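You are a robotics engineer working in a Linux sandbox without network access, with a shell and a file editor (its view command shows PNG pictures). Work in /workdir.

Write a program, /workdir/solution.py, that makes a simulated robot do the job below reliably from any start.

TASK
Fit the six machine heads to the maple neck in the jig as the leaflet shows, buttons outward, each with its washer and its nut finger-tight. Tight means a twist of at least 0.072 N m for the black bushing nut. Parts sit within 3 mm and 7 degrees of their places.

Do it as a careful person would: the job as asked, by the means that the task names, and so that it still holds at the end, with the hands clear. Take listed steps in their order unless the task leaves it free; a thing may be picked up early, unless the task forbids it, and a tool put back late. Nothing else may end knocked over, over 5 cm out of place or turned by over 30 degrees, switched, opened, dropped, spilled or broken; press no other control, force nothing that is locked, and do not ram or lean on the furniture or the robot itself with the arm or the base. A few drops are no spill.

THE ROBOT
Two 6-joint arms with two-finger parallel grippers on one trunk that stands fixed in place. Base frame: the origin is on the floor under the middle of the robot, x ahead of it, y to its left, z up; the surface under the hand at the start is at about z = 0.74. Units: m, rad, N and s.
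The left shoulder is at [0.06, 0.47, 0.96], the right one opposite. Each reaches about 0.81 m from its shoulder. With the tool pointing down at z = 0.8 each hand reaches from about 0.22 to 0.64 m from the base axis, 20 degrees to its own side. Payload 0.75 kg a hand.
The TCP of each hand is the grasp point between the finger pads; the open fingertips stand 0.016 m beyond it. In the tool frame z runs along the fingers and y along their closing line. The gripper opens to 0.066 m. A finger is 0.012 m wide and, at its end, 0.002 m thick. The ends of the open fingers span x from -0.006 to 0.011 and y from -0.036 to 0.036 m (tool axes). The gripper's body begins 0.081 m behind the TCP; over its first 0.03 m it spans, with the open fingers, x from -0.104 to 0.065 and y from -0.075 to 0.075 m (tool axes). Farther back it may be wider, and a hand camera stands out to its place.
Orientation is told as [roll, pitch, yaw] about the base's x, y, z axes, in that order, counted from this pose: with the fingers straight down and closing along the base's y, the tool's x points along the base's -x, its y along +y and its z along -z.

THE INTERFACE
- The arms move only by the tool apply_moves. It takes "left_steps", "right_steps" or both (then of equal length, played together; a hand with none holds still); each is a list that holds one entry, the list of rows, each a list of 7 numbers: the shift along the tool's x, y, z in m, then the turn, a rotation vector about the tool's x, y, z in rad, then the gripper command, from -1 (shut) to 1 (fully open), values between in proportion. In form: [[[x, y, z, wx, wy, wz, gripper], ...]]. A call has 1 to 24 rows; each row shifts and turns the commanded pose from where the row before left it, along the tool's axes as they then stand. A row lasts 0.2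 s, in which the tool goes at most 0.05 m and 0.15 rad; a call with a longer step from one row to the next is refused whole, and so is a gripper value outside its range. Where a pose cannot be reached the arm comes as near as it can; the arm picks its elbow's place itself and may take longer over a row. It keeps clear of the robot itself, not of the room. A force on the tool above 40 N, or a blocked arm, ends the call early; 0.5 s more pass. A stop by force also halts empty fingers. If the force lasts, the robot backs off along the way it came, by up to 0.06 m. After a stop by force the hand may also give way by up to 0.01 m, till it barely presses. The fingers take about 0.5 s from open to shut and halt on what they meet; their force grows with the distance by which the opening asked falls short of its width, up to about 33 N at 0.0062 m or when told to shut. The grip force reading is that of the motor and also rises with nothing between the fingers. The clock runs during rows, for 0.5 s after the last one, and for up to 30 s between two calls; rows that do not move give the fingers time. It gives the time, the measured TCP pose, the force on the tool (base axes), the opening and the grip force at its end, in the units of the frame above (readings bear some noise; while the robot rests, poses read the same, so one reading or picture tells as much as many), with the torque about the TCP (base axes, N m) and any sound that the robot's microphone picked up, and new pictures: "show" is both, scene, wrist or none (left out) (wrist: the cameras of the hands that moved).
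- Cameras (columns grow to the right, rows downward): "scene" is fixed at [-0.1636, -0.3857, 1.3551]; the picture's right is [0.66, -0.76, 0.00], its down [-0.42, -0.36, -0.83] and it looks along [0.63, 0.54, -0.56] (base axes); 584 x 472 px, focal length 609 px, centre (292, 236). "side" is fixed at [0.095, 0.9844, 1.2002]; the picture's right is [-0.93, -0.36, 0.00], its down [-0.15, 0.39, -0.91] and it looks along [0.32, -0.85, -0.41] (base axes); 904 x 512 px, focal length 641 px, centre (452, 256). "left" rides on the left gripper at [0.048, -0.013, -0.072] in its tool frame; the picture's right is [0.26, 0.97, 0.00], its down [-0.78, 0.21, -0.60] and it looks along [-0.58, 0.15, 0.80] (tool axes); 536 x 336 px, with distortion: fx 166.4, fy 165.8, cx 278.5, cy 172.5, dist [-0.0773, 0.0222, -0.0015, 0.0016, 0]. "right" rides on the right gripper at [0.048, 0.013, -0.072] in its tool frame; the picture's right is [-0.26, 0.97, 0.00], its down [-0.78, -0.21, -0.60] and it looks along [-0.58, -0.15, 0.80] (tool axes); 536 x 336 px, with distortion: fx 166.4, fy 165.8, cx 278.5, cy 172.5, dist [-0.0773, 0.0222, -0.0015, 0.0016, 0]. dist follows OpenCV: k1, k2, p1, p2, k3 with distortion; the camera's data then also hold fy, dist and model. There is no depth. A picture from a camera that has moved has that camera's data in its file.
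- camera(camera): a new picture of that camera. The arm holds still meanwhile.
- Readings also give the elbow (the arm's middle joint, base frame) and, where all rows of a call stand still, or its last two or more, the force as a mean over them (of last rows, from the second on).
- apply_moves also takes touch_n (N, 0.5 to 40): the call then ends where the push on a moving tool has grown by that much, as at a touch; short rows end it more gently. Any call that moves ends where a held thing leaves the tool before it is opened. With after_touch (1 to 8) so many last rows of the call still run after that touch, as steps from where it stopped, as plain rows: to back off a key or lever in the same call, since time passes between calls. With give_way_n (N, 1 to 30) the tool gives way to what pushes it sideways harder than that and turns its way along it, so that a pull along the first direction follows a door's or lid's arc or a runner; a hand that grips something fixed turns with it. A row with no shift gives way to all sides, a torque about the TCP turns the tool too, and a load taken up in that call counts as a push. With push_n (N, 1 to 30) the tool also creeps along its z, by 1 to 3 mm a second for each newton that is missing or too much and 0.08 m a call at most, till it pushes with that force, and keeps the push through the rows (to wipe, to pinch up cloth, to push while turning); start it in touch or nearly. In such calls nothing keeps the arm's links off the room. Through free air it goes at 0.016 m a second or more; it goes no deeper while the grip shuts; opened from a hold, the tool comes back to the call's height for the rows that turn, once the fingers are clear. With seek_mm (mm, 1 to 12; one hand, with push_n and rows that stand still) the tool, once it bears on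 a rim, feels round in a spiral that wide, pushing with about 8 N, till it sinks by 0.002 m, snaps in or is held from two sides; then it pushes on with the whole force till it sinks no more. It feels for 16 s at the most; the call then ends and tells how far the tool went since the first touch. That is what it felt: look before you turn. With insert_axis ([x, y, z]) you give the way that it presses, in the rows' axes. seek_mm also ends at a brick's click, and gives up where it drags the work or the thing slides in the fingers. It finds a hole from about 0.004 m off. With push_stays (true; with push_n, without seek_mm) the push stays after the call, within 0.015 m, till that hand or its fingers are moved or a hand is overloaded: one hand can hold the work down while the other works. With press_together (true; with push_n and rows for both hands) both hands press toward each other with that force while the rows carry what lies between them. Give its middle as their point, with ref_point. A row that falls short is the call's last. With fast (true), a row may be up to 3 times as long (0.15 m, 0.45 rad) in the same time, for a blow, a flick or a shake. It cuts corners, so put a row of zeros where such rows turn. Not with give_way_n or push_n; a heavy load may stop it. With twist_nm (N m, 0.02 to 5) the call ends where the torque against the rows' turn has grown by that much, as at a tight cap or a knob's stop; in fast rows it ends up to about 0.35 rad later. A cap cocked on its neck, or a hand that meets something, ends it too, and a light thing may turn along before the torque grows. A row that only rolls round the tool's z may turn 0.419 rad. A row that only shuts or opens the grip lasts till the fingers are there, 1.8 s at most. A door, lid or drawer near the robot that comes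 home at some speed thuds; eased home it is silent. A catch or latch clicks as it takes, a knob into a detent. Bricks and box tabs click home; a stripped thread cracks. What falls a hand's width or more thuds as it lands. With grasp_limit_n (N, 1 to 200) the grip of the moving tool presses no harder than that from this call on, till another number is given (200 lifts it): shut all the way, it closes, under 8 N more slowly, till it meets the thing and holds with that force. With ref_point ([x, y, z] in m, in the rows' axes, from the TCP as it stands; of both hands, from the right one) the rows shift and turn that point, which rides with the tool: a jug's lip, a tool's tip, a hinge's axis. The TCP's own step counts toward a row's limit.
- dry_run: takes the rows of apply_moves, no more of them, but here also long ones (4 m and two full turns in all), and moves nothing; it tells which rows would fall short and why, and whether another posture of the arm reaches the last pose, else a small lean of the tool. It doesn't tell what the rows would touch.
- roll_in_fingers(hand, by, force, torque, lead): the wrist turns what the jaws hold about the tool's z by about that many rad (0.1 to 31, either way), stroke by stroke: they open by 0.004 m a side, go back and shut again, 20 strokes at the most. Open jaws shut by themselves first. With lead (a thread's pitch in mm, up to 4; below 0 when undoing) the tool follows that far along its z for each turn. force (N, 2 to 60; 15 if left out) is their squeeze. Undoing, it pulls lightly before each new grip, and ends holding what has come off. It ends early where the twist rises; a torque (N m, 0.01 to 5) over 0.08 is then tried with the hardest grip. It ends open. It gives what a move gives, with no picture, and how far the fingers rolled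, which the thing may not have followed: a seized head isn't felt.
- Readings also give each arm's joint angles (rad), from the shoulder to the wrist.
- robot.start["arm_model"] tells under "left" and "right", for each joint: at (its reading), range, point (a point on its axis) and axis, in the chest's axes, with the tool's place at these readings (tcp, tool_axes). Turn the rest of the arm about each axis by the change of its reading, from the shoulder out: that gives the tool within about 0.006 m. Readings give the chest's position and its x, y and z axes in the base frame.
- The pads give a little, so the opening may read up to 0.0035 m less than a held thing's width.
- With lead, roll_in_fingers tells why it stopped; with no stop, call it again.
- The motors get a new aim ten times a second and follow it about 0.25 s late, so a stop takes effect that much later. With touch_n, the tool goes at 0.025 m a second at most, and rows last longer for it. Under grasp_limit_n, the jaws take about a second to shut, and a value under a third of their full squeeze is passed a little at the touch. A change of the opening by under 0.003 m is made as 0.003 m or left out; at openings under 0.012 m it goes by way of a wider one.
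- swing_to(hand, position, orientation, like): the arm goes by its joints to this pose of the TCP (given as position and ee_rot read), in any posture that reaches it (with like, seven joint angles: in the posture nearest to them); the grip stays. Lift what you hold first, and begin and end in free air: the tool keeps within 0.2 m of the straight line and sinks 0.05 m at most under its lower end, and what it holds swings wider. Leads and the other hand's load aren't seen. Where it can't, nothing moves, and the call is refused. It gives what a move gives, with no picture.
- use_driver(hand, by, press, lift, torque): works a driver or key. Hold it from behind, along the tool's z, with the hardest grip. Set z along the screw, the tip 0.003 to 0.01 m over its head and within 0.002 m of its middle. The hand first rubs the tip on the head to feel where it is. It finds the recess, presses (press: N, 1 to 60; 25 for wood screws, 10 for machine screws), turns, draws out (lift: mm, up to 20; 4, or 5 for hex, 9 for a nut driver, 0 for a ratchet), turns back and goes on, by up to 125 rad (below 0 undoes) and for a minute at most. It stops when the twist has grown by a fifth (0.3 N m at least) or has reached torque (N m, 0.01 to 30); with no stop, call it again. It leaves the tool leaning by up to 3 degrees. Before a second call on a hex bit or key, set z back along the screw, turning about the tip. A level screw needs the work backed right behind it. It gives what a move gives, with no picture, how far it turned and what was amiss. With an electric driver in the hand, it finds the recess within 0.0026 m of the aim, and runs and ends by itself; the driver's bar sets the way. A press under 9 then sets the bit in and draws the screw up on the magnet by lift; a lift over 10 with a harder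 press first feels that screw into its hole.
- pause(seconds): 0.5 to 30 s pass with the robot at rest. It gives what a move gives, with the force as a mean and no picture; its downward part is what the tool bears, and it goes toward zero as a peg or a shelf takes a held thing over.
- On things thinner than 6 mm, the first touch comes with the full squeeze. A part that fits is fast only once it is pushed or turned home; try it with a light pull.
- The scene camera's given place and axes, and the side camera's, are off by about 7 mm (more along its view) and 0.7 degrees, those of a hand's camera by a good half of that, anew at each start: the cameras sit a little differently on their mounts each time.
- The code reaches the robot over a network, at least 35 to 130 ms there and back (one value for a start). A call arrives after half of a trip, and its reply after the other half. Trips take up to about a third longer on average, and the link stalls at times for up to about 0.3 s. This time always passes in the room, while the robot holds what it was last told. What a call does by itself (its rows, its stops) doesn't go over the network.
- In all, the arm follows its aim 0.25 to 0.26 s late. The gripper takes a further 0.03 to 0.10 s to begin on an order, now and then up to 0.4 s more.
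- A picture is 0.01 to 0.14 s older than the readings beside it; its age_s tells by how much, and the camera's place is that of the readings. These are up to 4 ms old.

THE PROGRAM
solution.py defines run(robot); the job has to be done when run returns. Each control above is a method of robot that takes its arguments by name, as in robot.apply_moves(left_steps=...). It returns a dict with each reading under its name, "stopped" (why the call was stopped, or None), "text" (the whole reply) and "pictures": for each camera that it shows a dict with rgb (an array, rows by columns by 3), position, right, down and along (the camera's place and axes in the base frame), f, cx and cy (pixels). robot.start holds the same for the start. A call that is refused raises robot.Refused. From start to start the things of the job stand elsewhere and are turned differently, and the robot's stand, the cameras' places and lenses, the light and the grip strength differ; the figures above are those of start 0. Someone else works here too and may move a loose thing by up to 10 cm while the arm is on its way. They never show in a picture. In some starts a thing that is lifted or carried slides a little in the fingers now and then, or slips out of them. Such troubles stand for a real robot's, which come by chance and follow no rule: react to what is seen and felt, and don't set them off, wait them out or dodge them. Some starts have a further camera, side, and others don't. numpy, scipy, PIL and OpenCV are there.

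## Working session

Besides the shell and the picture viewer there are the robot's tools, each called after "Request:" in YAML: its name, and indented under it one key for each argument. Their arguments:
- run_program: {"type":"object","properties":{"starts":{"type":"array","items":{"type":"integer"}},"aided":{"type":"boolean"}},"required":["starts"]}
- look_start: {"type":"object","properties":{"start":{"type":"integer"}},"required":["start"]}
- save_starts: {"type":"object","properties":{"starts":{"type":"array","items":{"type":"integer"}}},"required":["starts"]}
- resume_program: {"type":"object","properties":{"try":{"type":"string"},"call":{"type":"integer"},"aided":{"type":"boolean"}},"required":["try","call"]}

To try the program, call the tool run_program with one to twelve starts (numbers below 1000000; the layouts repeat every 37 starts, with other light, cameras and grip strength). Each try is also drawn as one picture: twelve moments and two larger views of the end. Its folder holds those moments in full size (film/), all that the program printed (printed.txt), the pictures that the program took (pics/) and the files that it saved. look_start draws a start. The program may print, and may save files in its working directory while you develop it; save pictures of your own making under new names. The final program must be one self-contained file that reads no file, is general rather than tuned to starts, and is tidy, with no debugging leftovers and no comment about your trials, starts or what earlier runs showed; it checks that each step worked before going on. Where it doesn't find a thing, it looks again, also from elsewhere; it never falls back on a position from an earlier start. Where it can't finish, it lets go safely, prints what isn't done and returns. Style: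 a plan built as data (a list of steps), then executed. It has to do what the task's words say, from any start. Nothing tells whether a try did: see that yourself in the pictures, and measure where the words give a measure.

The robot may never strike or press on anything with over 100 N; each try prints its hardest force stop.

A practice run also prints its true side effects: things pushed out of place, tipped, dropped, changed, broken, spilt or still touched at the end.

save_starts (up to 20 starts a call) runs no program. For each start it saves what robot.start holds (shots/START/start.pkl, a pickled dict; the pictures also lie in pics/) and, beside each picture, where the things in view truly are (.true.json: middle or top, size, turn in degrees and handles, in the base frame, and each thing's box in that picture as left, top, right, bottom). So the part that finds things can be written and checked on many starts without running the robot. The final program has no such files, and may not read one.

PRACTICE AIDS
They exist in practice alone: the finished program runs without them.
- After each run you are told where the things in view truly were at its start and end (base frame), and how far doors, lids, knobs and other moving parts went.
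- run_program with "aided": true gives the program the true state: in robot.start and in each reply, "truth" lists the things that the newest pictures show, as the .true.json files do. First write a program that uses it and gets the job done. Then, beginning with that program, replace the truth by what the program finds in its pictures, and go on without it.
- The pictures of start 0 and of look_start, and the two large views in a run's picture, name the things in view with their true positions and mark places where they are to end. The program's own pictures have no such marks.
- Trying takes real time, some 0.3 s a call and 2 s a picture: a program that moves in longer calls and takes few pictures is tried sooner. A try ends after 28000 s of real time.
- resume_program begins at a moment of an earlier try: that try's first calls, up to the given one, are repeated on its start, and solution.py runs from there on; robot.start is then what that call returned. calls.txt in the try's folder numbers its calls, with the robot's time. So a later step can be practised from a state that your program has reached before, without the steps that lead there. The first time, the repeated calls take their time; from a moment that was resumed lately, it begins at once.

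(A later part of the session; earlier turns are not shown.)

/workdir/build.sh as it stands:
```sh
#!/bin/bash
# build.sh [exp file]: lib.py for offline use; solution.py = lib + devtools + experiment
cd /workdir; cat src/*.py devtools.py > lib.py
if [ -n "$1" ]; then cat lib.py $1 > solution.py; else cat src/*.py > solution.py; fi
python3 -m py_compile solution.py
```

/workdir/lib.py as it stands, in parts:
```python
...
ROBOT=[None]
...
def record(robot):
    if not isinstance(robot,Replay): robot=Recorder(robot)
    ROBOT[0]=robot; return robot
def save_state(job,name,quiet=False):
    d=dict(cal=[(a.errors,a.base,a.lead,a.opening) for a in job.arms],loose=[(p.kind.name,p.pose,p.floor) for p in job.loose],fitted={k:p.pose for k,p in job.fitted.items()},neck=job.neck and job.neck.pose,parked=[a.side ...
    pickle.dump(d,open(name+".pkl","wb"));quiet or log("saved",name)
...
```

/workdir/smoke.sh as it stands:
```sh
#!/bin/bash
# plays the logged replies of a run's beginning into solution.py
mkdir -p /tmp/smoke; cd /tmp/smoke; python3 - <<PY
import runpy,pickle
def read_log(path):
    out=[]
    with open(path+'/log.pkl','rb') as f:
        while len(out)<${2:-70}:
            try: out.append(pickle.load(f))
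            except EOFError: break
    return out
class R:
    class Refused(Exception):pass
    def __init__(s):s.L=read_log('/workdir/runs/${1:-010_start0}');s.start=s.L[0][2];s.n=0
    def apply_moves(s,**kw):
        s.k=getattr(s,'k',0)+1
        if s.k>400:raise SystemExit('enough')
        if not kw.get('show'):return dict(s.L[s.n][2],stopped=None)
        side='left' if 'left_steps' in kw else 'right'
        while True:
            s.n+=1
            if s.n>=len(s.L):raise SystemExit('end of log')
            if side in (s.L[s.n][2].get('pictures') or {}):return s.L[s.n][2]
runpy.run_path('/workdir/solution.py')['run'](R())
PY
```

```bash
cd /workdir && cat > exp031.py <<'EOF'
_run=run
def run(robot):
    global attempt,log
    at,plain,began=attempt,log,time.time()
    def log(*a):
        plain(*a)
        if time.time()-began>8200:raise RuntimeError('real time is up')
    def attempt(job,what,*a):
        n=ROBOT[0].n
        if not what.startswith('seat') or len(job.fitted)<int(what[-1]):log('==',what,round(ROBOT[0].last['t']),'real',round(time.time()-began))
        ok=at(job,what,*a)
        if ROBOT[0].n>n:save_state(job,f'state{ROBOT[0].n}',quiet=True)
        return ok
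    try:_run(record(robot))
    except Exception:traceback.print_exc(file=sys.stdout)
    plain('cpu',round(time.process_time()))
    print(' '*2000+'.')
EOF
cp exp031.py exp.py && ./build.sh exp.py && ./smoke.sh 2>&1 | tail -5 | cut -c1-200; time python3 fake.py 2>&1 | grep -v '^\[' | tail -45
```

```text
[38] hook 2.6 right 75 24 [62.5, 4.3, 4.0] [10.0, -17.3, 0.0]
[49]    swoop 5 [6.5, -137.7, 104.8] [ -15.7 -268. ]
[57]   touch [6.5, -137.7, 109.8] [ 0.2 -0.5  0.7]
[60]   dragged [-3.5, -120.4, 109.8] [ 0.2 -0.5  0.7]
end of log
== find the parts 0 0 0 1
== make room round the jig 12 50 9 1
== keep the neck off the plate 24 71 11 4
== seat machine head 1 24 71 11 4
== seat machine head 2 163 352 43 6
== seat machine head 3 188 407 48 7
== seat machine head 4 210 456 53 8
== seat machine head 5 254 547 61 10
== seat machine head 6 277 596 66 10
== refine the calibration 302 653 71 10
== lay the heel on its rest 302 653 71 10
== lower the neck over the posts 322 698 74 11
== align the neck 353 743 85 11
== fit washer 1 360 765 88 11
== fit washer 2 407 849 96 16
== fit washer 3 431 882 102 17
== fit washer 4 455 915 108 18
== fit washer 5 473 941 112 18
== fit washer 6 491 968 116 19
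== start nut 1 527 1023 123 20
== tighten nut 1 554 1065 128 21
== start nut 2 673 1317 129 22
== tighten nut 2 698 1359 134 23
== start nut 3 804 1607 135 24
== tighten nut 3 828 1652 138 24
== start nut 4 1030 1976 139 25
== tighten nut 4 1054 2021 142 26
== start nut 5 1162 2270 143 27
== tighten nut 5 1185 2314 146 27
== start nut 6 1301 2570 147 28
start nut 6: no nut is found within reach
== recover 1314 2592 149 31
== start nut 6 1314 2592 149 31
== tighten nut 6 1338 2630 154 31
UNDONE []
== end 1449 2889 155
real	0m31.579s
user	0m31.718s
sys	0m0.045s
```

```bash
cd /workdir && cat src/c_view.py
```

```text
# ------------------------------------------------------------------------------------------------ cameras

def finger_corners(width, side, length=0.025):
    """The corners of a finger's end piece, in the frame of the fingertips."""
    corners = []
    for back in (0.0, length):
        inner, outer = width / 2 + 0.095 * back, width / 2 + 1.65 * MM + 0.438 * back
        corners += [[x, side * y, -back] for y in (inner, outer) for x in (4.93 * MM + 0.203 * back, -4.93 * MM - 0.351 * back)]
    return np.array(corners)


def sample(image, pixels):
    if image.ndim == 3:
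        return np.stack([sample(layer, pixels) for layer in np.moveaxis(image, -1, 0)], -1)
    return map_coordinates(image, [pixels[..., 1], pixels[..., 0]], order=1, cval=np.nan)


class View:
    """A picture from a hand's camera, with the pose from which it was taken."""

    def __init__(self, picture, arm):
        self.rgb = np.asarray(picture["rgb"])
        self.focal = np.array([picture["f"], picture.get("fy", picture["f"])])
        self.centre = np.array([picture["cx"], picture["cy"]]) - 0.5
        self.dist = np.array(picture.get("dist", np.zeros(5)), float)
        self.arm, self.q, self.width = arm, arm.q.copy(), arm.width
        self.locate()

    def locate(self):
        self.pose = self.arm.camera_pose(self.q, self.arm.errors, self.arm.base)
        self.tips = self.arm.pose_at(self.q)

    @property
    @functools.lru_cache(maxsize=6)
    def tones(self):
        """Channels in which black, white, bare metal and maple stand out from the bench; a mirror may have any colour."""
        colours = self.rgb + np.float32(12)
        red, green, blue = np.moveaxis(colours, -1, 0)
        return {"black": red + 2 * np.maximum(0, red - 1.12 * blue), "white": blue, "steel": blue / red, "maple": (red + green) / 2, "mirror": colours}

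    def clear(self):
        """1 where the fingers are not in the way, else 0."""
        mask = np.ones(self.rgb.shape[:2], np.uint8)
        for side in (-1, 1):
            shape = np.vstack([finger_corners(self.width, side, back) for back in (0.02, 0.045, 0.07)])
            cv2.fillConvexPoly(mask, cv2.convexHull(self.project(apply(self.tips, shape)).astype(np.int32)), 0)
        mask[int(0.8 * len(mask)):] = 0
        return cv2.erode(mask, np.ones((5, 5), np.uint8))

    def sees(self, points):
        ahead = (points - self.pose[:3, 3]) @ self.pose[:3, 2] > 0.02
        return ahead & (np.nan_to_num(sample(self.clear, self.project(points))) > 0.5)

    def project(self, points, pose=None):
        pose = self.pose if pose is None else pose
        local = (np.asarray(points, float) - pose[:3, 3]) @ pose[:3, :3]
        depth = np.maximum(local[..., 2], 1e-4)
        x, y = np.clip(local[..., 0] / depth, -9, 9), np.clip(local[..., 1] / depth, -9, 9)
        k1, k2, p1, p2, k3 = self.dist
        r2 = x * x + y * y
        scale = 1 + r2 * (k1 + r2 * (k2 + r2 * k3))
        bent = [x * scale + 2 * p1 * x * y + p2 * (r2 + 2 * x * x), y * scale + p1 * (r2 + 2 * y * y) + 2 * p2 * x * y]
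        return np.clip(np.stack(bent, -1) * self.focal + self.centre, -5000, 5000)

    def from_above(self, image, xs, ys, height):
        """`image` as it lies on a level plane; rows go with `xs` and columns with `ys`."""
        x, y = np.meshgrid(xs, ys, indexing="ij")
        pixels = self.project(np.stack([x, y, np.full_like(x, height)], -1)).astype(np.float32)
        return cv2.remap(image, pixels[..., 0], pixels[..., 1], cv2.INTER_LINEAR)

    def across(self, points, tangents, outward, pose=None):
        """Where edges of a model lie in the picture, and their outward normals there."""
        pixels = self.project(points, pose)
        way = self.project(points + 1e-4 * tangents, pose) - pixels
        normals = np.c_[way[:, 1], -way[:, 0]] / (np.linalg.norm(way, axis=1, keepdims=True) + 1e-12)
        return pixels, normals * np.sign(np.sum((self.project(points + 1e-4 * outward, pose) - pixels) * normals, 1))[:, None]


def edges(image, pixels, normals, span, sign=1):
    """Near each pixel, the steepest fall of `image` along its normal (`sign` -1: rise; 0: change of colour).

    Gives the places found, the values before and after them, and which of them are sound.
    """
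    steps = np.arange(-span - 2, span + 2.01, 0.25)
    values = sample(image, pixels[:, None] + steps[None, :, None] * normals[:, None])
    sound = np.isfinite(values).reshape(len(pixels), -1).all(1)
    values = np.nan_to_num(values)
    slope = gaussian_filter1d(values, 2.5, axis=1, order=1)
    fall = -sign * slope if sign else np.linalg.norm(slope, axis=-1)
    each, peak = np.arange(len(pixels)), fall[:, 8:-8].argmax(1) + 8
    before, top, after = fall[each, peak - 1], fall[each, peak], fall[each, peak + 1]
    offset = steps[peak] + 0.25 * np.clip(0.5 * (before - after) / np.minimum(before - 2 * top + after, -1e-9), -1, 1)
    sound &= (top >= before) & (top >= after) & (top > 0)
    return pixels + offset[:, None] * normals, values[each, peak - 7], values[each, peak + 7], sound


def refine(misses, start, prior, softness, rounds=3):
    """Robust Gauss-Newton. `prior` is (centre, spread) of the parameters; gives them and their information."""
    values, (centre, spread) = np.array(start, float), prior
    for _ in range(rounds):
        miss = misses(values)
        slopes = np.array([(misses(values + step) - miss) / 1e-6 for step in 1e-6 * np.eye(len(values))]).T
        weighted = slopes.T / (1 + (miss / softness) ** 2) / softness ** 2
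        information = weighted @ slopes + np.diag(1 / np.square(spread))
        values -= np.linalg.solve(information, weighted @ miss + (values - centre) / np.square(spread))
    return values, information


# ------------------------------------------------------------------------------- the plate and calibration

PLATE_SIZE, PLATE_TOP, POCKET_SIZE = np.array([0.090, 0.140]), 0.016, np.array([0.025, 0.021])
POCKETS = [np.array([x, y, 0.0]) for x in (0.024, -0.024) for y in (-0.042, 0.0, 0.042)]


def rectangle(centre, size, count, margin):
    """Points on the sides of a level rectangle, with their outward normals."""
    points, normals = [], []
    for axis, sign, share in itertools.product((0, 1), (-1, 1), np.linspace(-1, 1, count)):
        normal, offset = np.zeros(3), np.zeros(3)
        normal[axis], offset[1 - axis] = sign, share * (size[1 - axis] / 2 - margin)
        points.append(centre + offset + normal * size[axis] / 2)
        normals.append(normal)
    return np.array(points), np.array(normals)


def plate_edges():
    rim = rectangle(np.zeros(3), PLATE_SIZE, 24, 7 * MM)
    holes = [rectangle(pocket, POCKET_SIZE, 6, 3 * MM) for pocket in POCKETS]
    points = np.vstack([rim[0], *[hole[0] for hole in holes]]) + PLATE_TOP * UP
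    return points, np.vstack([rim[1], *[-hole[1] for hole in holes]])


def spot_plate(view, xs, ys):
    """Search the stretch of bench `xs` by `ys` for the plate; gives the match's score and the plate's frame."""
    step = xs[1] - xs[0]
    flat = view.from_above(view.tones["white"] / np.percentile(view.tones["white"], 99.5), xs, ys, PLATE_TOP)
    flat = np.maximum(flat, 0.3).astype(np.float32) + np.indices(flat.shape).sum(0).astype(np.float32) % 2 * 0.02
    rows, columns = int(0.056 / step), int(0.08 / step)
    grid = np.stack(np.meshgrid(np.arange(-rows, rows + 1), np.arange(-columns, columns + 1), indexing="ij"), -1) * step
    best = (0.0, None)
    for yaw, scale in itertools.product(np.arange(-12, 13, 4) * DEG, (0.93, 1.0, 1.07)):
        local = grid @ rot_z(yaw)[:2, :2] / scale
        white = (np.abs(local) < PLATE_SIZE / 2).all(-1)
        for pocket in POCKETS:
            white &= ~(np.abs(local - pocket[:2]) < POCKET_SIZE / 2).all(-1)
        pattern = cv2.GaussianBlur(white.astype(np.float32), (0, 0), 2 * MM / step)
        _, score, _, (j, i) = cv2.minMaxLoc(cv2.matchTemplate(flat, pattern, cv2.TM_CCOEFF_NORMED))
        if score > best[0]:
            best = (score, frame([xs[i + rows], ys[j + columns], 0], rot_z(yaw)))
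    return best


def fit_plate(view, pose, spans=(6, 4, 3, 2, 2)):
    """The camera's pose from the plate's edges, with its information matrix; None if too few edges fit."""
    points, outward = plate_edges()
    for span in spans:
        pixels, normals = view.across(points, np.cross(outward, UP), outward, pose)
        found, inside, outside, sound = edges(view.tones["white"] - 12, pixels, normals, span)
        white = np.percentile(inside, 80)
        sound &= (inside > 0.7 * white) & (outside < 0.7 * inside) & (outside > 0.15 * white)
        if sound.sum() < 50:
            return None

        def misses(x):
            return np.sum((view.project(points[sound], pose @ twist(x)) - found[sound]) * normals[sound], 1) + x[6]

        spread = np.r_[[0.02] * 3, [0.01 * (7 - span)] * 3, 0.3]
        change, information = refine(misses, np.zeros(7), (np.zeros(7), spread), span / 5)
        agreeing = np.sum(np.abs(misses(change)) < 0.4)
        pose = pose @ twist(change)
    if agreeing < max(50, 0.7 * sound.sum()):
        return None
    return pose, np.linalg.inv(np.linalg.inv(information)[:6, :6] + np.diag(np.r_[[0.15 * MM] * 3, [1e-3] * 3] ** 2))


def fit_fingers(views):
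    """The camera's place on the hand, from the outline of the fingers, with its information matrix."""
    arm = views[0].arm
    mount, values = inverse(TCP_TO_TIPS) @ arm.mount, np.r_[arm.errors[6:12], 0]
    for span in (4, 3, 2, 2):
        pose, outlines = mount @ twist(values), []
        for view, side in itertools.product(views, (-1, 1)):
            corners = finger_corners(view.width, side)
            hull = cv2.convexHull(view.project(corners, pose).astype(np.float32), returnPoints=False).ravel()
            for i, j in zip(hull, np.roll(hull, -1)):
                if min(i, j) < 4:
                    points = np.linspace(corners[i], corners[j], 14)[1:-1]
                    tangents = np.tile(unit(corners[j] - corners[i]), (12, 1))
                    pixels, normals = view.across(points, tangents, points - corners.mean(0), pose)
                    found, inside, outside, sound = edges(view.rgb.max(2).astype(np.float32), pixels, normals, span, -1)
                    sound &= (inside < 85) & (outside - inside > 45)
                    outlines.append((points[sound], found[sound], normals[sound]))
        points, found, normals = map(np.vstack, zip(*outlines))

        def misses(x):
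            return np.sum((views[0].project(points, mount @ twist(x)) - found) * normals, 1) + x[6]

        values, information = refine(misses, values, (np.zeros(7), np.r_[[0.01] * 3, [0.02] * 3, 0.1]), span / 5)
    spread = np.linalg.inv(information)[:6, :6] + np.diag(np.r_[[0.15 * MM] * 3, [2e-3] * 3] ** 2)
    return values[:6], np.linalg.inv(spread)


ERROR_SPREAD = np.r_[[0.015] * 3, [0.04] * 3, [6 * MM] * 3, [0.008] * 3, [0.7 * MM] * 3, [0.006, 0.006, 0.001]]


def calibrate(arms, sightings, mounts):
    """Fit the jig's place and both arms' errors to the `sightings` of the plate and the `mounts` seen."""
    roots = [np.linalg.cholesky(information).T for _, _, information in sightings]

    def unpack(x):
        return inverse(frame(x[:3], rot_z(x[3]))), {arm: x[4 + 18 * i:22 + 18 * i] for i, arm in enumerate(arms)}

    def misses(x):
        base, errors = unpack(x)
        parts = [root @ untwist(inverse(pose) @ view.arm.camera_pose(view.q, errors[view.arm], base))
                 for root, (view, pose, _) in zip(roots, sightings)]
        parts += [np.linalg.cholesky(information).T @ (errors[arm][6:12] - mount) for arm, (mount, information) in mounts.items()]
        return np.concatenate([*parts, *[errors[arm] / ERROR_SPREAD for arm in arms], [(x[2] - BENCH_Z) / (2 * MM)]])

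    jig = inverse(arms[0].base)
    start = np.concatenate([jig[:3, 3], [heading_of(jig[:, 0])], *[arm.errors for arm in arms]])
    for softness in (30.0, 3.0):
        start, _ = refine(misses, start, (start, np.ones(len(start))), softness)
    base, errors = unpack(start)
    for arm in arms:
        arm.base, arm.errors = base, errors[arm]
```

```bash
cd /workdir && cat src/d_parts.py src/d_partsneck.py
```

```text
# ------------------------------------------------------------------------------------------ the small parts

Piece = namedtuple("Piece", "corners tone hole", defaults=(None, False))
Kind = namedtuple("Kind", "name pieces period radius height")
SIGN = {"black": -1, "white": 1, "steel": 1, "maple": 1, "mirror": 0}


def prism(outline, *heights):
    return np.array([[x, y, z] for z in heights for x, y in outline]) * MM


def ring(radius, count=16):
    return [radius * along(angle)[:2] for angle in np.arange(count) * 2 * np.pi / count]


def rounded(x0, x1, half, radius):
    return [[(x0 + x1) / 2 + np.sign(x) * ((x1 - x0) / 2 - radius) + x, np.sign(y) * (half - radius) + y]
            for x, y in np.array(ring(radius, 12)) @ rot_z(15 * DEG)[:2, :2]]


def head_pieces(sunk=0.4, metal="steel"):
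    return [Piece(prism(rounded(-10, 14, 10, 2.5), sunk, 11.8), "black"),
            Piece(prism(rounded(26.6, 42, 10.7, 7), 7.5, 9.9), "white"),
            Piece(prism([[14, -2], [14, 2], [27, -2], [27, 2]], 6.7, 10.7)),
            Piece(prism(ring(4.5), 12, 35.5), metal),
            Piece(prism(ring(3.0), 35.5, 46.5))]


BUTTON, SLEEVE = np.array([34.3, 0, 8.7]) * MM, 22 * MM * UP
HEAD = Kind("machine head", head_pieces(), 2 * np.pi, 17 * MM, 47 * MM)
HEAD_ON_PLATE, HEAD_IN_POCKET = (HEAD._replace(pieces=head_pieces(sunk, None)) for sunk in (0.4, 3.9))
EMPTY_POCKET = Kind("pocket", [Piece(prism([[x, y] for x in (-10.5, 14.5) for y in (-10.5, 10.5)], 4), "black")], np.pi, 16 * MM, 0.0)
WASHER = Kind("washer", [Piece(prism(ring(8.7, 30), 1.6), "mirror"), Piece(prism(ring(4.9, 20), 1.6), "mirror", True)], 0, 9 * MM, 2 * MM)
NUT = Kind("nut", [Piece(prism(ring(8.08, 6), 0, 7), "black")], np.pi / 3, 8.1 * MM, 7 * MM)
KINDS = HEAD, WASHER, NUT
HINT_HEIGHTS = {HEAD.name: 8 * MM, WASHER.name: 1 * MM, NUT.name: 3.5 * MM}
TUMBLES = {HEAD.name: [rot_y(100 * DEG) @ rot_z(quarter * np.pi / 2) for quarter in (1, 2, 3)],
           WASHER.name: [rot_y(lean * DEG) for lean in (20, 35, 50, 65)], NUT.name: [rot_y(np.pi / 2) @ rot_z(np.pi / 2)]}
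RAIL_TOP, WASHER_SEAT = 8 * MM, 38 * MM
FLOORS = (0.0, RAIL_TOP, PLATE_TOP, WASHER_SEAT)


@dataclass(eq=False)
class Part:
    """A part's frame has its origin on its axis and underside; a head's x points to its button."""
    kind: Kind
    pose: np.ndarray
    quality: float = 0.0
    floor: float = 0.0              # the height of what it lies on

    @property
    def place(self):
        return self.pose[:3, 3]

    @property
    def yaw(self):
        """The heading of its x axis; of a part that leans or lies on its side, that of its z axis."""
        return heading_of(self.pose[:, 2 if self.leans else 0])

    @property
    def leans(self):
        return bool(self.pose[2, 2] < np.cos((45 if self.kind is HEAD else 15) * DEG))


def resting(kind, axes, place):
    """The pose with these axes in which a part, its origin over `place`, comes down to the height of `place`."""
    return frame(place - min((piece.corners @ axes[2]).min() for piece in kind.pieces) * UP, axes)


def outlines(view, pieces, pose, hidden_by=()):
    """For each piece with a tone: the points of its visible silhouette, their pixels and the normals there."""
    corners = [apply(pose, piece.corners) for piece in pieces] + list(hidden_by)
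    flat = [view.project(points) for points in corners]
    hulls = [cv2.convexHull(pixels.astype(np.float32), returnPoints=False).ravel() for pixels in flat]
    covers = [pixels[hull].astype(np.float32) for pixels, hull in zip(flat, hulls)]
    hollow = [piece.hole for piece in pieces] + [False] * len(hidden_by)
    for index, piece in enumerate(pieces):
        if piece.tone is None:
            continue
        hull = hulls[index]
        sides = flat[index][np.roll(hull, -1)] - flat[index][hull]
        ends = np.r_[0, np.cumsum(np.linalg.norm(sides, axis=1) + 1e-9)]
        spots = np.linspace(0, ends[-1], int(np.clip(ends[-1] / 2, 12, 60)), endpoint=False)
        side = np.searchsorted(ends, spots, "right") - 1
        share = ((spots - ends[side]) / np.diff(ends)[side])[:, None]
        points = piece.corners[hull][side] * (1 - share) + piece.corners[np.roll(hull, -1)][side] * share
        normals = unit(np.c_[sides[side, 1], -sides[side, 0]] + 1e-12) * (-1 if piece.hole else 1)
        pixels, shown = view.project(apply(pose, points)), view.sees(apply(pose, points))
        for other, cover in enumerate(covers):
            if other != index and not hollow[other] and not (piece.hole and other < len(pieces)):
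                shown &= np.array([cv2.pointPolygonTest(cover, pixel, True) for pixel in pixels.tolist()]) < -1.5
        if shown.any():
            yield piece.tone, points[shown], pixels[shown], normals[shown]


def contrast(tone, inside, outside):
    if not SIGN[tone]:
        return np.nan_to_num(np.linalg.norm((inside - outside) / (inside + outside + 1e-9), axis=-1))
    return np.nan_to_num(SIGN[tone] * (inside - outside) / (inside + outside + 1e-9))


def likeness(view, part, hidden_by):
    """How sharply the picture changes across the part's silhouette."""
    changes = [contrast(tone, *(sample(view.tones[tone], pixels + way * normals) for way in (-0.8, 0.8)))
               for tone, _, pixels, normals in outlines(view, part.kind.pieces, part.pose, hidden_by)]
    return np.mean([np.tanh(change / 0.07).mean() for change in changes] or [0.0])


def seek(view, part, radius, yaws=(0.0,), hidden_by=()):
    """Slide and turn the part's silhouette over the picture; gives the best contrast and the pose for it."""
    steps = np.arange(-radius, radius + 1e-9, max(MM, radius / 12))
    shifts = np.array([[x, y, 0] for x in steps for y in steps if np.hypot(x, y) <= radius + 1e-9])
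    slides = (view.project(part.place + shifts) - view.project(part.place))[:, None]
    best = (-1.0, part.pose)
    for yaw in yaws:
        pose, scores = frame(part.place, rot_z(yaw) @ part.pose[:3, :3]), []
        for tone, _, pixels, normals in outlines(view, part.kind.pieces, pose, hidden_by):
            inside, outside = (sample(view.tones[tone], pixels + way * normals + slides) for way in (-1.3, 1.8))
            scores.append(np.tanh(contrast(tone, inside, outside) / 0.2))
        if scores:
            score = np.hstack(scores).sum(1) / max(12, sum(each.shape[1] for each in scores))
            best = max(best, (score.max(), shifted(pose, shifts[score.argmax()])), key=lambda each: each[0])
    return best


ON_BENCH = np.r_[5 * MM, 5 * MM, 0.5 * MM, 0.002, 0.002, 0.2]
SURE = 0.75                 # the share of a silhouette that has to fit


def fit_part(views, part, spread, spans=(3, 2, 1.5, 1), hidden_by=(), axes=np.eye(3), trace=outlines):
    """The part's pose from its silhouettes. `spread` is the doubt of each shift and turn along `axes`."""
    def posed(x):
        return frame(part.place + axes @ x[:3], rot(axes @ x[3:6]) @ part.pose[:3, :3])

    values, spread = np.zeros(6 + len(SIGN)), np.r_[spread, [0.25] * len(SIGN)]
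    for span in spans:
        marks, expected = [], 0
        for view in views:
            for tone, points, pixels, normals in trace(view, part.kind.pieces, posed(values), hidden_by):
                found, inside, outside, sound = edges(view.tones[tone], pixels, normals, span, SIGN[tone])
                sound &= contrast(tone, inside, outside) > 0.07
                marks.append((view, points[sound], found[sound], normals[sound], 6 + list(SIGN).index(tone)))
                expected += len(points)
        if sum(len(mark[1]) for mark in marks) < 8:
            return Part(part.kind, part.pose, 0.0, part.floor)

        def misses(x):
            pose = posed(x)
            return np.concatenate([np.sum((view.project(apply(pose, points)) - found) * normals, 1) + x[bias]
                                   for view, points, found, normals, bias in marks])

        values, _ = refine(misses, values, (0 * values, spread), max(0.5, span / 3), rounds=2)
    return Part(part.kind, posed(values), np.sum(np.abs(misses(values)) < 0.7) / max(expected, 14), part.floor)


def hints(view, xs, ys, keen):
    """Spots in the stretch of bench `xs` by `ys` that look like a nut, a washer or a head's button."""
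    step, ys = xs[1] - xs[0], ys[np.abs(ys - view.pose[1, 3]) < 0.28]
    if len(ys) < 20:
        return
    grid = np.stack(np.meshgrid(xs, ys, [0.0], indexing="ij"), -1)[:, :, 0]
    rays = grid - view.pose[:3, 3]
    usable = (view.from_above(view.clear, xs, ys, 0.0) > 0) & (unit(rays)[..., 2] < -0.55) & (np.linalg.norm(rays, axis=-1) < 0.33)
    usable = cv2.erode((usable & (rays @ view.pose[:3, 2] > 0.02)).astype(np.uint8), np.ones((17, 17), np.uint8))

    def around(tone, height, radius):
        flat = cv2.GaussianBlur(view.from_above(view.tones[tone], xs, ys, height * MM), (0, 0), 0.7 * MM / step)
        return np.array([np.roll(flat, np.round(offset * MM / step).astype(int), (0, 1)) for offset in ring(radius, 12)])

    def standing_out(tone, inside, outside):
        return np.sort(contrast(tone, inside, outside), 0)[slice(4, 10) if keen else slice(2, 7)].mean(0)

    metal, surround = around("steel", 1, 7), around("steel", 4, 13)
    wood = np.median(surround, 0) < 0.87
    colourless = contrast("steel", around("steel", 8, 4.5).mean(0), np.median(surround, 0)) > 0.06
    for kind, least, score in [(NUT, 0.2, standing_out("black", around("black", 3.5, 5.5), around("black", 3.5, 13))),
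                               (WASHER, 0.06, standing_out("steel", metal, np.maximum(surround, around("steel", 1, 1)))),
                               (HEAD, 0.18, standing_out("white", around("white", 8, 4.5), around("white", 8, 15)) * colourless)]:
        score = score * usable * wood
        for i, j in np.argwhere((score > least) & (score == cv2.dilate(score, np.ones((13, 13), np.uint8)))):
            yield score[i, j], kind, np.array([xs[i], ys[j], 0.0])


def good_views(views, place, count=3):
    """The views that have `place` close by, from above and clear of the fingers."""
    def merit(view):
        ray = view.pose[:3, 3] - place
        return ray[2] / (ray @ ray)
    around = place + prism(ring(11, 6), 4)
    return sorted((view for view in views if view.sees(around).all() and merit(view) > 1.6), key=merit, reverse=True)[:count]


def sight_line(view, point, height):
    """The places, one on each level that parts may lie on, over which the line of sight to `point` passes at `height`."""
    ray = view.pose[:3, 3] - point
    return [point + ray * (floor + height - point[2]) / ray[2] - height * UP for floor in FLOORS]


def confirm(views, part, spread):
    """Fit the part to all views; its quality is that in the two views that show it best, each allowed its own small error."""
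    part = fit_part(views, part, spread)
    qualities = sorted(fit_part([view], part, np.r_[[MM] * 3, [0.02] * 3], (2, 1.5, 1)).quality for view in views)
    return Part(part.kind, part.pose, np.mean(qualities[-2:]), part.floor)


def best_of(guesses, spread, radius):
    """The best fit from the most promising `guesses`, each of which is a part with the views that show it."""
    sought = sorted(((*seek(views[0], part, radius), views, part) for views, part in guesses), key=lambda each: -each[0])
    parts = [confirm(views, Part(part.kind, pose, floor=part.floor), spread) for score, pose, views, part in sought[:1 + len(guesses) // 12] if score > 0.3]
    return max(parts, key=lambda part: part.quality, default=Part(WASHER, np.eye(4)))


def identify(views, kind, place):
    """The part of this kind, standing upright, that best explains the hint at `place`."""
    if kind is HEAD:
        guesses = [frame(place - rot_z(yaw) @ (BUTTON * [1, 0, 0]), rot_z(yaw)) for yaw in np.arange(0, 360, 10) * DEG]
    else:
        guesses = [frame(place, rot_z(yaw)) for yaw in ((0.0, 0.35, 0.7) if kind is NUT else (0.0,))]
    return best_of([(views, Part(kind, pose, floor=place[2])) for pose in guesses], ON_BENCH * [1, 1, 3, 1, 1, 1], 4 * MM)


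def tumbled(views, kind, place):
    """The part that best fits near `place` if it lies on its side or leans on something."""
    def showing(pose):
        return [view for view in views if kind is not WASHER or unit(view.pose[:3, 3] - place) @ pose[:3, 2] > 0.45]

    middle = kind.pieces[0].corners.mean(0)
    turns = [rot_z(yaw) @ axes for axes in TUMBLES[kind.name] for yaw in np.arange(0, 360, 10 if kind is HEAD else 30) * DEG]
    poses = [resting(kind, axes, place - axes @ middle * [1, 1, 0]) for axes in turns]
    guesses = [(showing(pose)[:3], Part(kind, pose, floor=place[2])) for pose in poses if len(showing(pose)) > 1]
    part = best_of(guesses, np.r_[4 * MM, 4 * MM, 1.5 * MM, 0.2, 0.2, 0.2], 6 * MM)
    grounded = abs((resting(kind, part.pose[:3, :3], place) - part.pose)[2, 3]) < 2.5 * MM
    return part if grounded and part.leans and len(showing(part.pose)) > 1 else Part(kind, part.pose)


def find_parts(views, xs, ys, ground, keen, lacking):
    """All heads, washers and nuts that the views show in the stretch of bench `xs` by `ys`.

    A `keen` search follows fainter hints. `lacking` tells from the upright parts of which kinds some may have tumbled.
    """
    def untried(what, place, count=3):
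        fresh = not any(what == other and np.linalg.norm(place - known) < 6 * MM for other, known in tried)
        tried.extend([(what, place)] * fresh)
        return good_views(views, place, count) if fresh else []

    def sure():
        return distinct(part for part in parts if part.quality > SURE)

    tried, parts = [], []
    found = sorted(((*hint, view) for view in views for hint in hints(view, xs, ys, keen)), key=lambda hint: -hint[0])
    for _, kind, spot, view in found:
        for place in sight_line(view, spot + HINT_HEIGHTS[kind.name] * UP, HINT_HEIGHTS[kind.name]):
            if ground.bears(place) and (seen_by := untried(kind.name, place)):
                parts.append(identify(seen_by, kind, place))
    for kind, (_, hint, spot, view) in itertools.product(lacking([part for part in sure() if part.quality > 0.9]), found):
        for place in sight_line(view, spot + HINT_HEIGHTS[hint.name] * UP, 7 * MM) if hint is (WASHER if kind is WASHER else NUT) else []:
            taken = any(part.quality > 0.9 and covers(part, place) for part in parts)
            if (ground.props if kind is WASHER else ground.bears)(place) and not taken and (seen_by := untried("tumbled " + kind.name, place, 6)):
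                parts.append(tumbled(seen_by, kind, place))
    return sure()


def covers(part, place):
    spots = [(part.place, 0.8 * part.kind.radius)] + [(apply(part.pose, point), 8 * MM) for point in (BUTTON, SLEEVE) if part.kind is HEAD]
    return any(apart(place, spot) < radius + 4 * MM for spot, radius in spots)


def distinct(parts):
    """The best of each group of sightings that lay claim to the same place."""
    kept = []
    for part in sorted(parts, key=lambda part: (part.kind is not HEAD, 0.05 * part.leans - part.quality)):
        if not any(covers(other, part.place) or other.kind is part.kind is HEAD and covers(other, apply(part.pose, BUTTON)) for other in kept):
            kept.append(part)
    return kept


def finger_blocks(view):
    return [apply(view.tips, finger_corners(view.width, side, 0.04)) for side in (-1, 1)]


def hand_heading(pose):
    return heading_of(np.cross(pose[:3, 1], UP))


def in_fingers(view, kind, held):
    """The part as the view shows it between the fingertips, where it may lie farther in or out than its pose `held`."""
    fingers, axes, pose = finger_blocks(view), rot_z(hand_heading(view.tips)), view.tips @ held
    slides = np.arange(-1, 1.01, 1 / 16) * (4 * MM if kind is WASHER else 6 * MM)
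    slid = max((shifted(pose, slide * axes[:, 0]) for slide in slides), key=lambda pose: likeness(view, Part(kind, pose), fingers))
    if kind is WASHER:
        return fit_part([view], Part(kind, slid), np.r_[MM, 0.3 * MM, 0.1 * MM, 0.02, 0.05, 0.01], (1.5, 1), fingers, axes)
    spread = np.r_[1.5 * MM, 0.15 * MM, 0.3 * MM, 0.02, 0.03, 0.03]
    near, far = (fit_part([view], Part(kind, start), spread, hidden_by=fingers, axes=axes) for start in (pose, slid))
    return far if far.quality > near.quality + 0.12 else near


# ------------------------------------------------------------------------------------------------ the neck

HEADSTOCK = np.array([[-21.5, 103], [-24, 82], [-37, 62], [-36.5, -70], [-12, -92], [36.5, -78], [37, 62], [24, 82], [21.5, 103]])
FRETBOARD = np.array([[-27.5, 570], [-21, 106], [21, 106], [27.5, 570]])
DOTS = np.array([[0, 753 - 648 * 1.0297 / 2 ** (fret / 12)] for fret in (3, 5, 7, 9, 15, 17, 19)])
HOLES = np.array([[x, y] for x in (22, -22) for y in (-42, 0, 42)])
HEADSTOCK_TOP, FRETBOARD_TOP = 14 * MM, 26 * MM
NECK = Kind("neck", [Piece(prism(HEADSTOCK[2:7], 0, 14)), Piece(prism(HEADSTOCK[[0, 1, 2, 6, 7, 8]], 0, 14))]
            + [Piece(prism([[x, y + more] for x in (-27, 27) for more in (0, 47.2)], 0, 28)) for y in np.arange(99, 560, 47.2)], 2 * np.pi, 0.33, 28 * MM)


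def border(corners, spacing):
    """Points along a polygon that runs counter-clockwise, with their outward normals."""
    points, normals = [], []
    for a, b in zip(corners, corners[1:]):
        count = max(1, int(np.linalg.norm(b - a) / spacing))
        points += [a + (b - a) * share for share in (np.arange(count) + 0.5) / count]
        normals += [unit(np.array([b[1] - a[1], a[0] - b[0], 0]))] * count
    return prism(points, 0), np.array(normals)


@functools.cache
def neck_edges():
    def circles(centres, radius, way):
        points = prism([centre + offset for centre in centres for offset in ring(radius, 12)], 0)
        return points, np.tile(prism(ring(way / MM, 12), 0), (len(centres), 1))

    return [("maple", HEADSTOCK_TOP, HEADSTOCK_TOP, *circles(HOLES, 5.0, -1)),
            ("white", FRETBOARD_TOP, FRETBOARD_TOP, *circles(DOTS, 3.0, 1)),
            ("mirror", HEADSTOCK_TOP, HEADSTOCK_TOP, *border(HEADSTOCK[1:8], 6)),
            ("black", FRETBOARD_TOP, FRETBOARD_TOP - 6 * MM, *border(FRETBOARD[[2, 3, 0, 1]], 9))]


def neck_outlines(view, _, pose, hidden_by=(), reach=1.0):
    """Like `outlines`, up to `reach` along the neck. On the posts, its holes and the fretboard's sides do not show."""
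    threaded = np.hypot(*pose[:2, 3]) < 0.02 and pose[2, 3] + HEADSTOCK_TOP < POST_TOP + 2 * MM
    for tone, top, bottom, points, outward in neck_edges()[slice(1, 3) if threaded else slice(4)]:
        outward, rays = outward @ pose[:3, :3].T, view.pose[:3, 3] - apply(pose, points)
        points = points + np.where(np.sum(outward * rays, 1) > 0, bottom, top)[:, None] * UP
        shown = view.sees(apply(pose, points)) & (points[:, 1] < reach) & (rays[:, 2] / np.sum(rays ** 2, 1) > 1.6)
        if shown.any():
            yield tone, points[shown], *view.across(apply(pose, points[shown]), np.cross(outward[shown], pose[:3, 2]), outward[shown])


def headstock_pattern(local):
    """How bright the headstock, its holes and the fretboard's start look at these places."""
    x, y = local[..., 0] / MM, local[..., 1] / MM + 20
    near, far = (np.interp(y, *HEADSTOCK[side].T[::-1]) for side in (slice(4, None, -1), slice(4, None)))
    holes = np.min([np.hypot(x - a, y - b) for a, b in HOLES], 0) < 5
    return np.where((x > near) & (x < far) & (y < 105), np.where(holes, -0.5, 1.0), 0.0) - ((np.abs(x) < 22) & (y >= 105))


def spot_neck(views, xs, ys, height):
    """Search for the headstock `height` over the stretch of bench `xs` by `ys`; gives the best match's score and the neck's pose."""
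    step, best, top = xs[1] - xs[0], (0.0, np.eye(4)), height + HEADSTOCK_TOP
    rows, columns = int(0.06 / step), int(0.125 / step)
    grid = np.stack(np.meshgrid(np.arange(-rows, rows + 1), np.arange(-columns, columns + 1), indexing="ij"), -1) * step
    flats = [np.where(view.from_above(view.clear, xs, ys, top), np.log(view.from_above(view.tones["maple"], xs, ys, top) + 1), np.nan) for view in views]
    flats = [np.nan_to_num(flat, nan=np.nanmedian(flat)).astype(np.float32) for flat in flats if np.isfinite(flat).mean() > 0.1]
    for yaw in np.arange(-30, 31, 3) * DEG:
        pattern = cv2.GaussianBlur(headstock_pattern(grid @ rot_z(yaw)[:2, :2]).astype(np.float32), (0, 0), 1.5 * MM / step)
        for flat in flats:
            _, score, _, (j, i) = cv2.minMaxLoc(cv2.matchTemplate(flat + np.indices(flat.shape).sum(0).astype(np.float32) % 2 * 0.05, pattern, cv2.TM_CCOEFF_NORMED))
            if score > best[0]:
                best = (score, frame([xs[i + rows], ys[j + columns], height], rot_z(yaw)) @ frame([0, -20 * MM, 0]))
    return best


def fit_neck(views, pose, spread):
    """The neck's pose from its edges, working outward from the headstock."""
    for reach, spans in ((0.15, (4, 3)), (0.3, (4, 3)), (1.0, (4, 3, 2, 1.5))):
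        neck = fit_part(views, Part(NECK, pose), spread, spans, axes=pose[:3, :3], trace=functools.partial(neck_outlines, reach=reach))
        pose = neck.pose
    return neck


NECK_TIP, NECK_BALANCE, NECK_WEIGHT = -0.092, 0.265, 6.3


def lying(point, toward, at=0.0):
    """The neck's pose with its underside running from `point`, which lies `at` along it, toward `toward`."""
    length = unit(np.subtract(toward, point))
    width = unit(np.cross(length, UP))
    return frame(point - at * length, np.array([width, length, np.cross(width, length)]).T)
```

Request:
run_program:
  starts: [44,54,63,65,67,38,39,47,69,46,60,43]
  aided: true

```text
start 44: the program ran to its end; ended at 798 s after 339 calls; force stops 0; side effects: none; picture: runs/031_start44/film.png
truly, at the start (base frame, m): maple guitar neck middle [0.735, 0.256, 0.753], turned -89.0 degrees; black machine head middle [0.565, 0.598, 0.763], turned -127.0 degrees; steel washer middle [0.531, 0.184, 0.741], turned 79.0 degrees; black machine head middle [0.486, 0.253, 0.763], turned -166.0 degrees; steel washer middle [0.49, 0.005, 0.741], turned 89.0 degrees; black machine head middle [0.507, 0.347, 0.763], turned -26.0 degrees; steel washer middle [0.486, 0.118, 0.741], turned 111.0 degrees; black machine head middle [0.423, 0.254, 0.763], turned -79.0 degrees; steel washer middle [0.488, -0.068, 0.741], turned 95.0 degrees; black machine head middle [0.441, 0.425, 0.763], turned 102.0 degrees; steel washer middle [0.43, -0.046, 0.741], turned 88.0 degrees; black machine head middle [0.5, 0.457, 0.763], turned -8.0 degrees; steel washer middle [0.49, -0.186, 0.741], turned 60.0 degrees; black bushing nut middle [0.516, -0.029, 0.743], turned 179.0 degrees; black bushing nut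 middle [0.452, 0.184, 0.743], turned -155.0 degrees; black bushing nut middle [0.531, 0.121, 0.743], turned -150.0 degrees
truly, at the end (base frame, m): maple guitar neck middle [0.735, 0.256, 0.753], turned -89.0 degrees; black machine head middle [0.574, -0.004, 0.775], turned 92.0 degrees; steel washer middle [0.531, 0.184, 0.741], turned 79.0 degrees; black machine head middle [0.65, -0.004, 0.775], turned -92.0 degrees; steel washer middle [0.49, 0.005, 0.741], turned 89.0 degrees; black machine head middle [0.649, -0.046, 0.775], turned -91.0 degrees; steel washer middle [0.486, 0.118, 0.741], turned 111.0 degrees; black machine head middle [0.645, -0.109, 0.771], turned -89.0 degrees; steel washer middle [0.488, -0.068, 0.741], turned 95.0 degrees; black machine head middle [0.497, -0.115, 0.763], turned 125.0 degrees; steel washer middle [0.43, -0.046, 0.741], turned 88.0 degrees; black machine head middle [0.575, -0.045, 0.775], turned 90.0 degrees; steel washer middle [0.49, -0.186, 0.741], turned 60.0 degrees; black bushing nut middle [0.516, -0.029, 0.743], turned 179.0 degrees; black bushing nut middle [0.452, 0.184, 0.743], turned -155.0 degrees; black bushing nut middle [0.531, 0.121, 0.743], turned -150.0 degrees
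achine head 6: no hand reaches [0. 0. 0.]
[334] == recover 761 real 725
[334] == stand clear 761 real 725
Not done: seat machine head 6, refine the calibration, lay the heel on its rest, lower the neck over the posts, align the neck, fit washer 1, fit washer 2, fit washer 3, fit washer 4, fit washer 5, fit washer 6, start nut 1, tighten nut 1, start nut 2, tighten nut 2, start nut 3, tighten nut 3, start nut 4, tighten nut 4, start nut 5, tighten nut 5, start nut 6, tighten nut 6
[339] cpu 76
                                                                                                                                                                                                                                                                                                                                                                                                                                                                                                                                                                                                                                                                                                                                                                                                                                                                                                                                                                                                                                                                                                                                                                                                                                                                                                                                                                                                                                                                                                                                                                                                                                                                                                                                                                                                                                                                                                                                                                              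                                                                                                  .

start 54: the program ran to its end; ended at 3906 s after 2010 calls; force stops 0; side effects: none; picture: runs/031_start54/film.png
truly, at the start (base frame, m): maple guitar neck middle [0.671, 0.176, 0.753], turned -88.0 degrees; black machine head middle [0.462, 0.351, 0.763], turned -17.0 degrees; steel washer middle [0.463, 0.062, 0.741], turned 118.0 degrees; black machine head middle [0.448, 0.24, 0.763], turned 98.0 degrees; steel washer middle [0.438, 0.017, 0.741], turned 89.0 degrees; black machine head middle [0.427, 0.442, 0.763], turned -26.0 degrees; steel washer middle [0.398, 0.019, 0.749], turned 90.0 degrees; black machine head middle [0.408, 0.286, 0.763], turned -82.0 degrees; steel washer middle [0.398, -0.042, 0.749], turned 94.0 degrees; black machine head middle [0.486, 0.144, 0.763], turned 16.0 degrees; steel washer middle [0.398, -0.077, 0.749], turned 90.0 degrees; black machine head middle [0.369, 0.179, 0.763], turned 95.0 degrees; steel washer middle [0.495, -0.165, 0.741], turned 69.0 degrees; black bushing nut middle [0.396, 0.224, 0.743], turned -94.0 degrees; black bushing nut middle [0.435, 0.145, 0.743], turned 17.0 degrees; black bushing nut middle [0.451, -0.027, 0.743], turned 119.0 degrees
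truly, at the end (base frame, m): maple guitar neck middle [0.56, 0.194, 0.778], turned -89.0 degrees; black machine head middle [0.6, -0.004, 0.775], turned -93.0 degrees; steel washer middle [0.583, -0.045, 0.78], turned 92.0 degrees; black machine head middle [0.524, -0.086, 0.775], turned 88.0 degrees; steel washer middle [0.584, -0.087, 0.78], turned 56.0 degrees; black machine head middle [0.6, -0.046, 0.775], turned -92.0 degrees; steel washer middle [0.54, -0.045, 0.78], turned 113.0 degrees; black machine head middle [0.6, -0.087, 0.775], turned -92.0 degrees; steel washer middle [0.54, -0.003, 0.78], turned 77.0 degrees; black machine head middle [0.525, -0.002, 0.775], turned 87.0 degrees; steel washer middle [0.54, -0.087, 0.78], turned 99.0 degrees; black machine head middle [0.524, -0.044, 0.775], turned 87.0 degrees; steel washer middle [0.584, -0.003, 0.78], turned -45.0 degrees; black bushing nut middle [0.54, -0.003, 0.784], turned 154.0 degrees; black bushing nut middle [0.54, -0.045, 0.784], turned -102.0 degrees; black bushing nut middle [0.584, -0.087, 0.784], turned 46.0 degrees
[1998]   6.25 0 22 [1.3, -2.1, -0.1] [-0.2, -0.7, -0.1] [0.3, 0.0, -0.2] [13.4] [13.4, 13.7, 14.0] 0.15 ([-22.3, 46.1, 43.8], 155.0, 0)
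[2002]   6.30 18 25 [0.9, -0.9, 1.4] [0.9, -0.9, 1.4] [0.2, -0.1, 1.2] [13.7] [14.3] 0.2 ([-22.3, 46.1, 43.8], 155.0, 0)
[2005]   on post nut [0.2, -0.2, 40.4] 5 0.74 ([-22.3, 46.1, 43.8], 154.0, 0)
[2005]   on post nut [0.3, 0.2, 46.3] 41 0.42 ([-22.3, 46.1, 43.8], 154.0, 0)
[2005] == stand clear 3896 real 5837
All six machine heads are fitted.
[2010] cpu 92
                                                                                                                                                                                                                                                                                                                                                                                                                                                                                                                                                                                                                                                                                                                                                                                                                                                                                                                                                                                                                                                                                                                                                                                                                                                                                                                                                                                                                                                                                                                                                                                                                                                                                                                                                                                                                                                                                                                                                                                                                                                                                .

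start 63: the program ran to its end; ended at 3076 s after 1594 calls; force stops 0; side effects: none; picture: runs/031_start63/film.png
truly, at the start (base frame, m): maple guitar neck middle [0.561, 0.003, 0.753], turned -88.0 degrees; black machine head middle [0.28, 0.505, 0.763], turned -150.0 degrees; steel washer middle [0.357, 0.034, 0.741], turned 97.0 degrees; black machine head middle [0.308, 0.383, 0.763], turned 144.0 degrees; steel washer middle [0.336, 0.09, 0.741], turned 67.0 degrees; black machine head middle [0.352, 0.276, 0.763], turned 123.0 degrees; steel washer middle [0.267, 0.075, 0.741], turned 85.0 degrees; black machine head middle [0.393, 0.1, 0.763], turned 53.0 degrees; steel washer middle [0.336, -0.042, 0.741], turned 76.0 degrees; black machine head middle [0.357, 0.499, 0.763], turned 104.0 degrees; steel washer middle [0.404, -0.15, 0.741], turned 123.0 degrees; black machine head middle [0.373, 0.204, 0.763], turned 130.0 degrees; steel washer middle [0.312, -0.142, 0.741], turned 95.0 degrees; black bushing nut middle [0.376, -0.01, 0.743], turned 64.0 degrees; black bushing nut middle [0.349, -0.126, 0.743], turned 164.0 degrees; black bushing nut middle [0.358, 0.334, 0.743], turned 32.0 degrees
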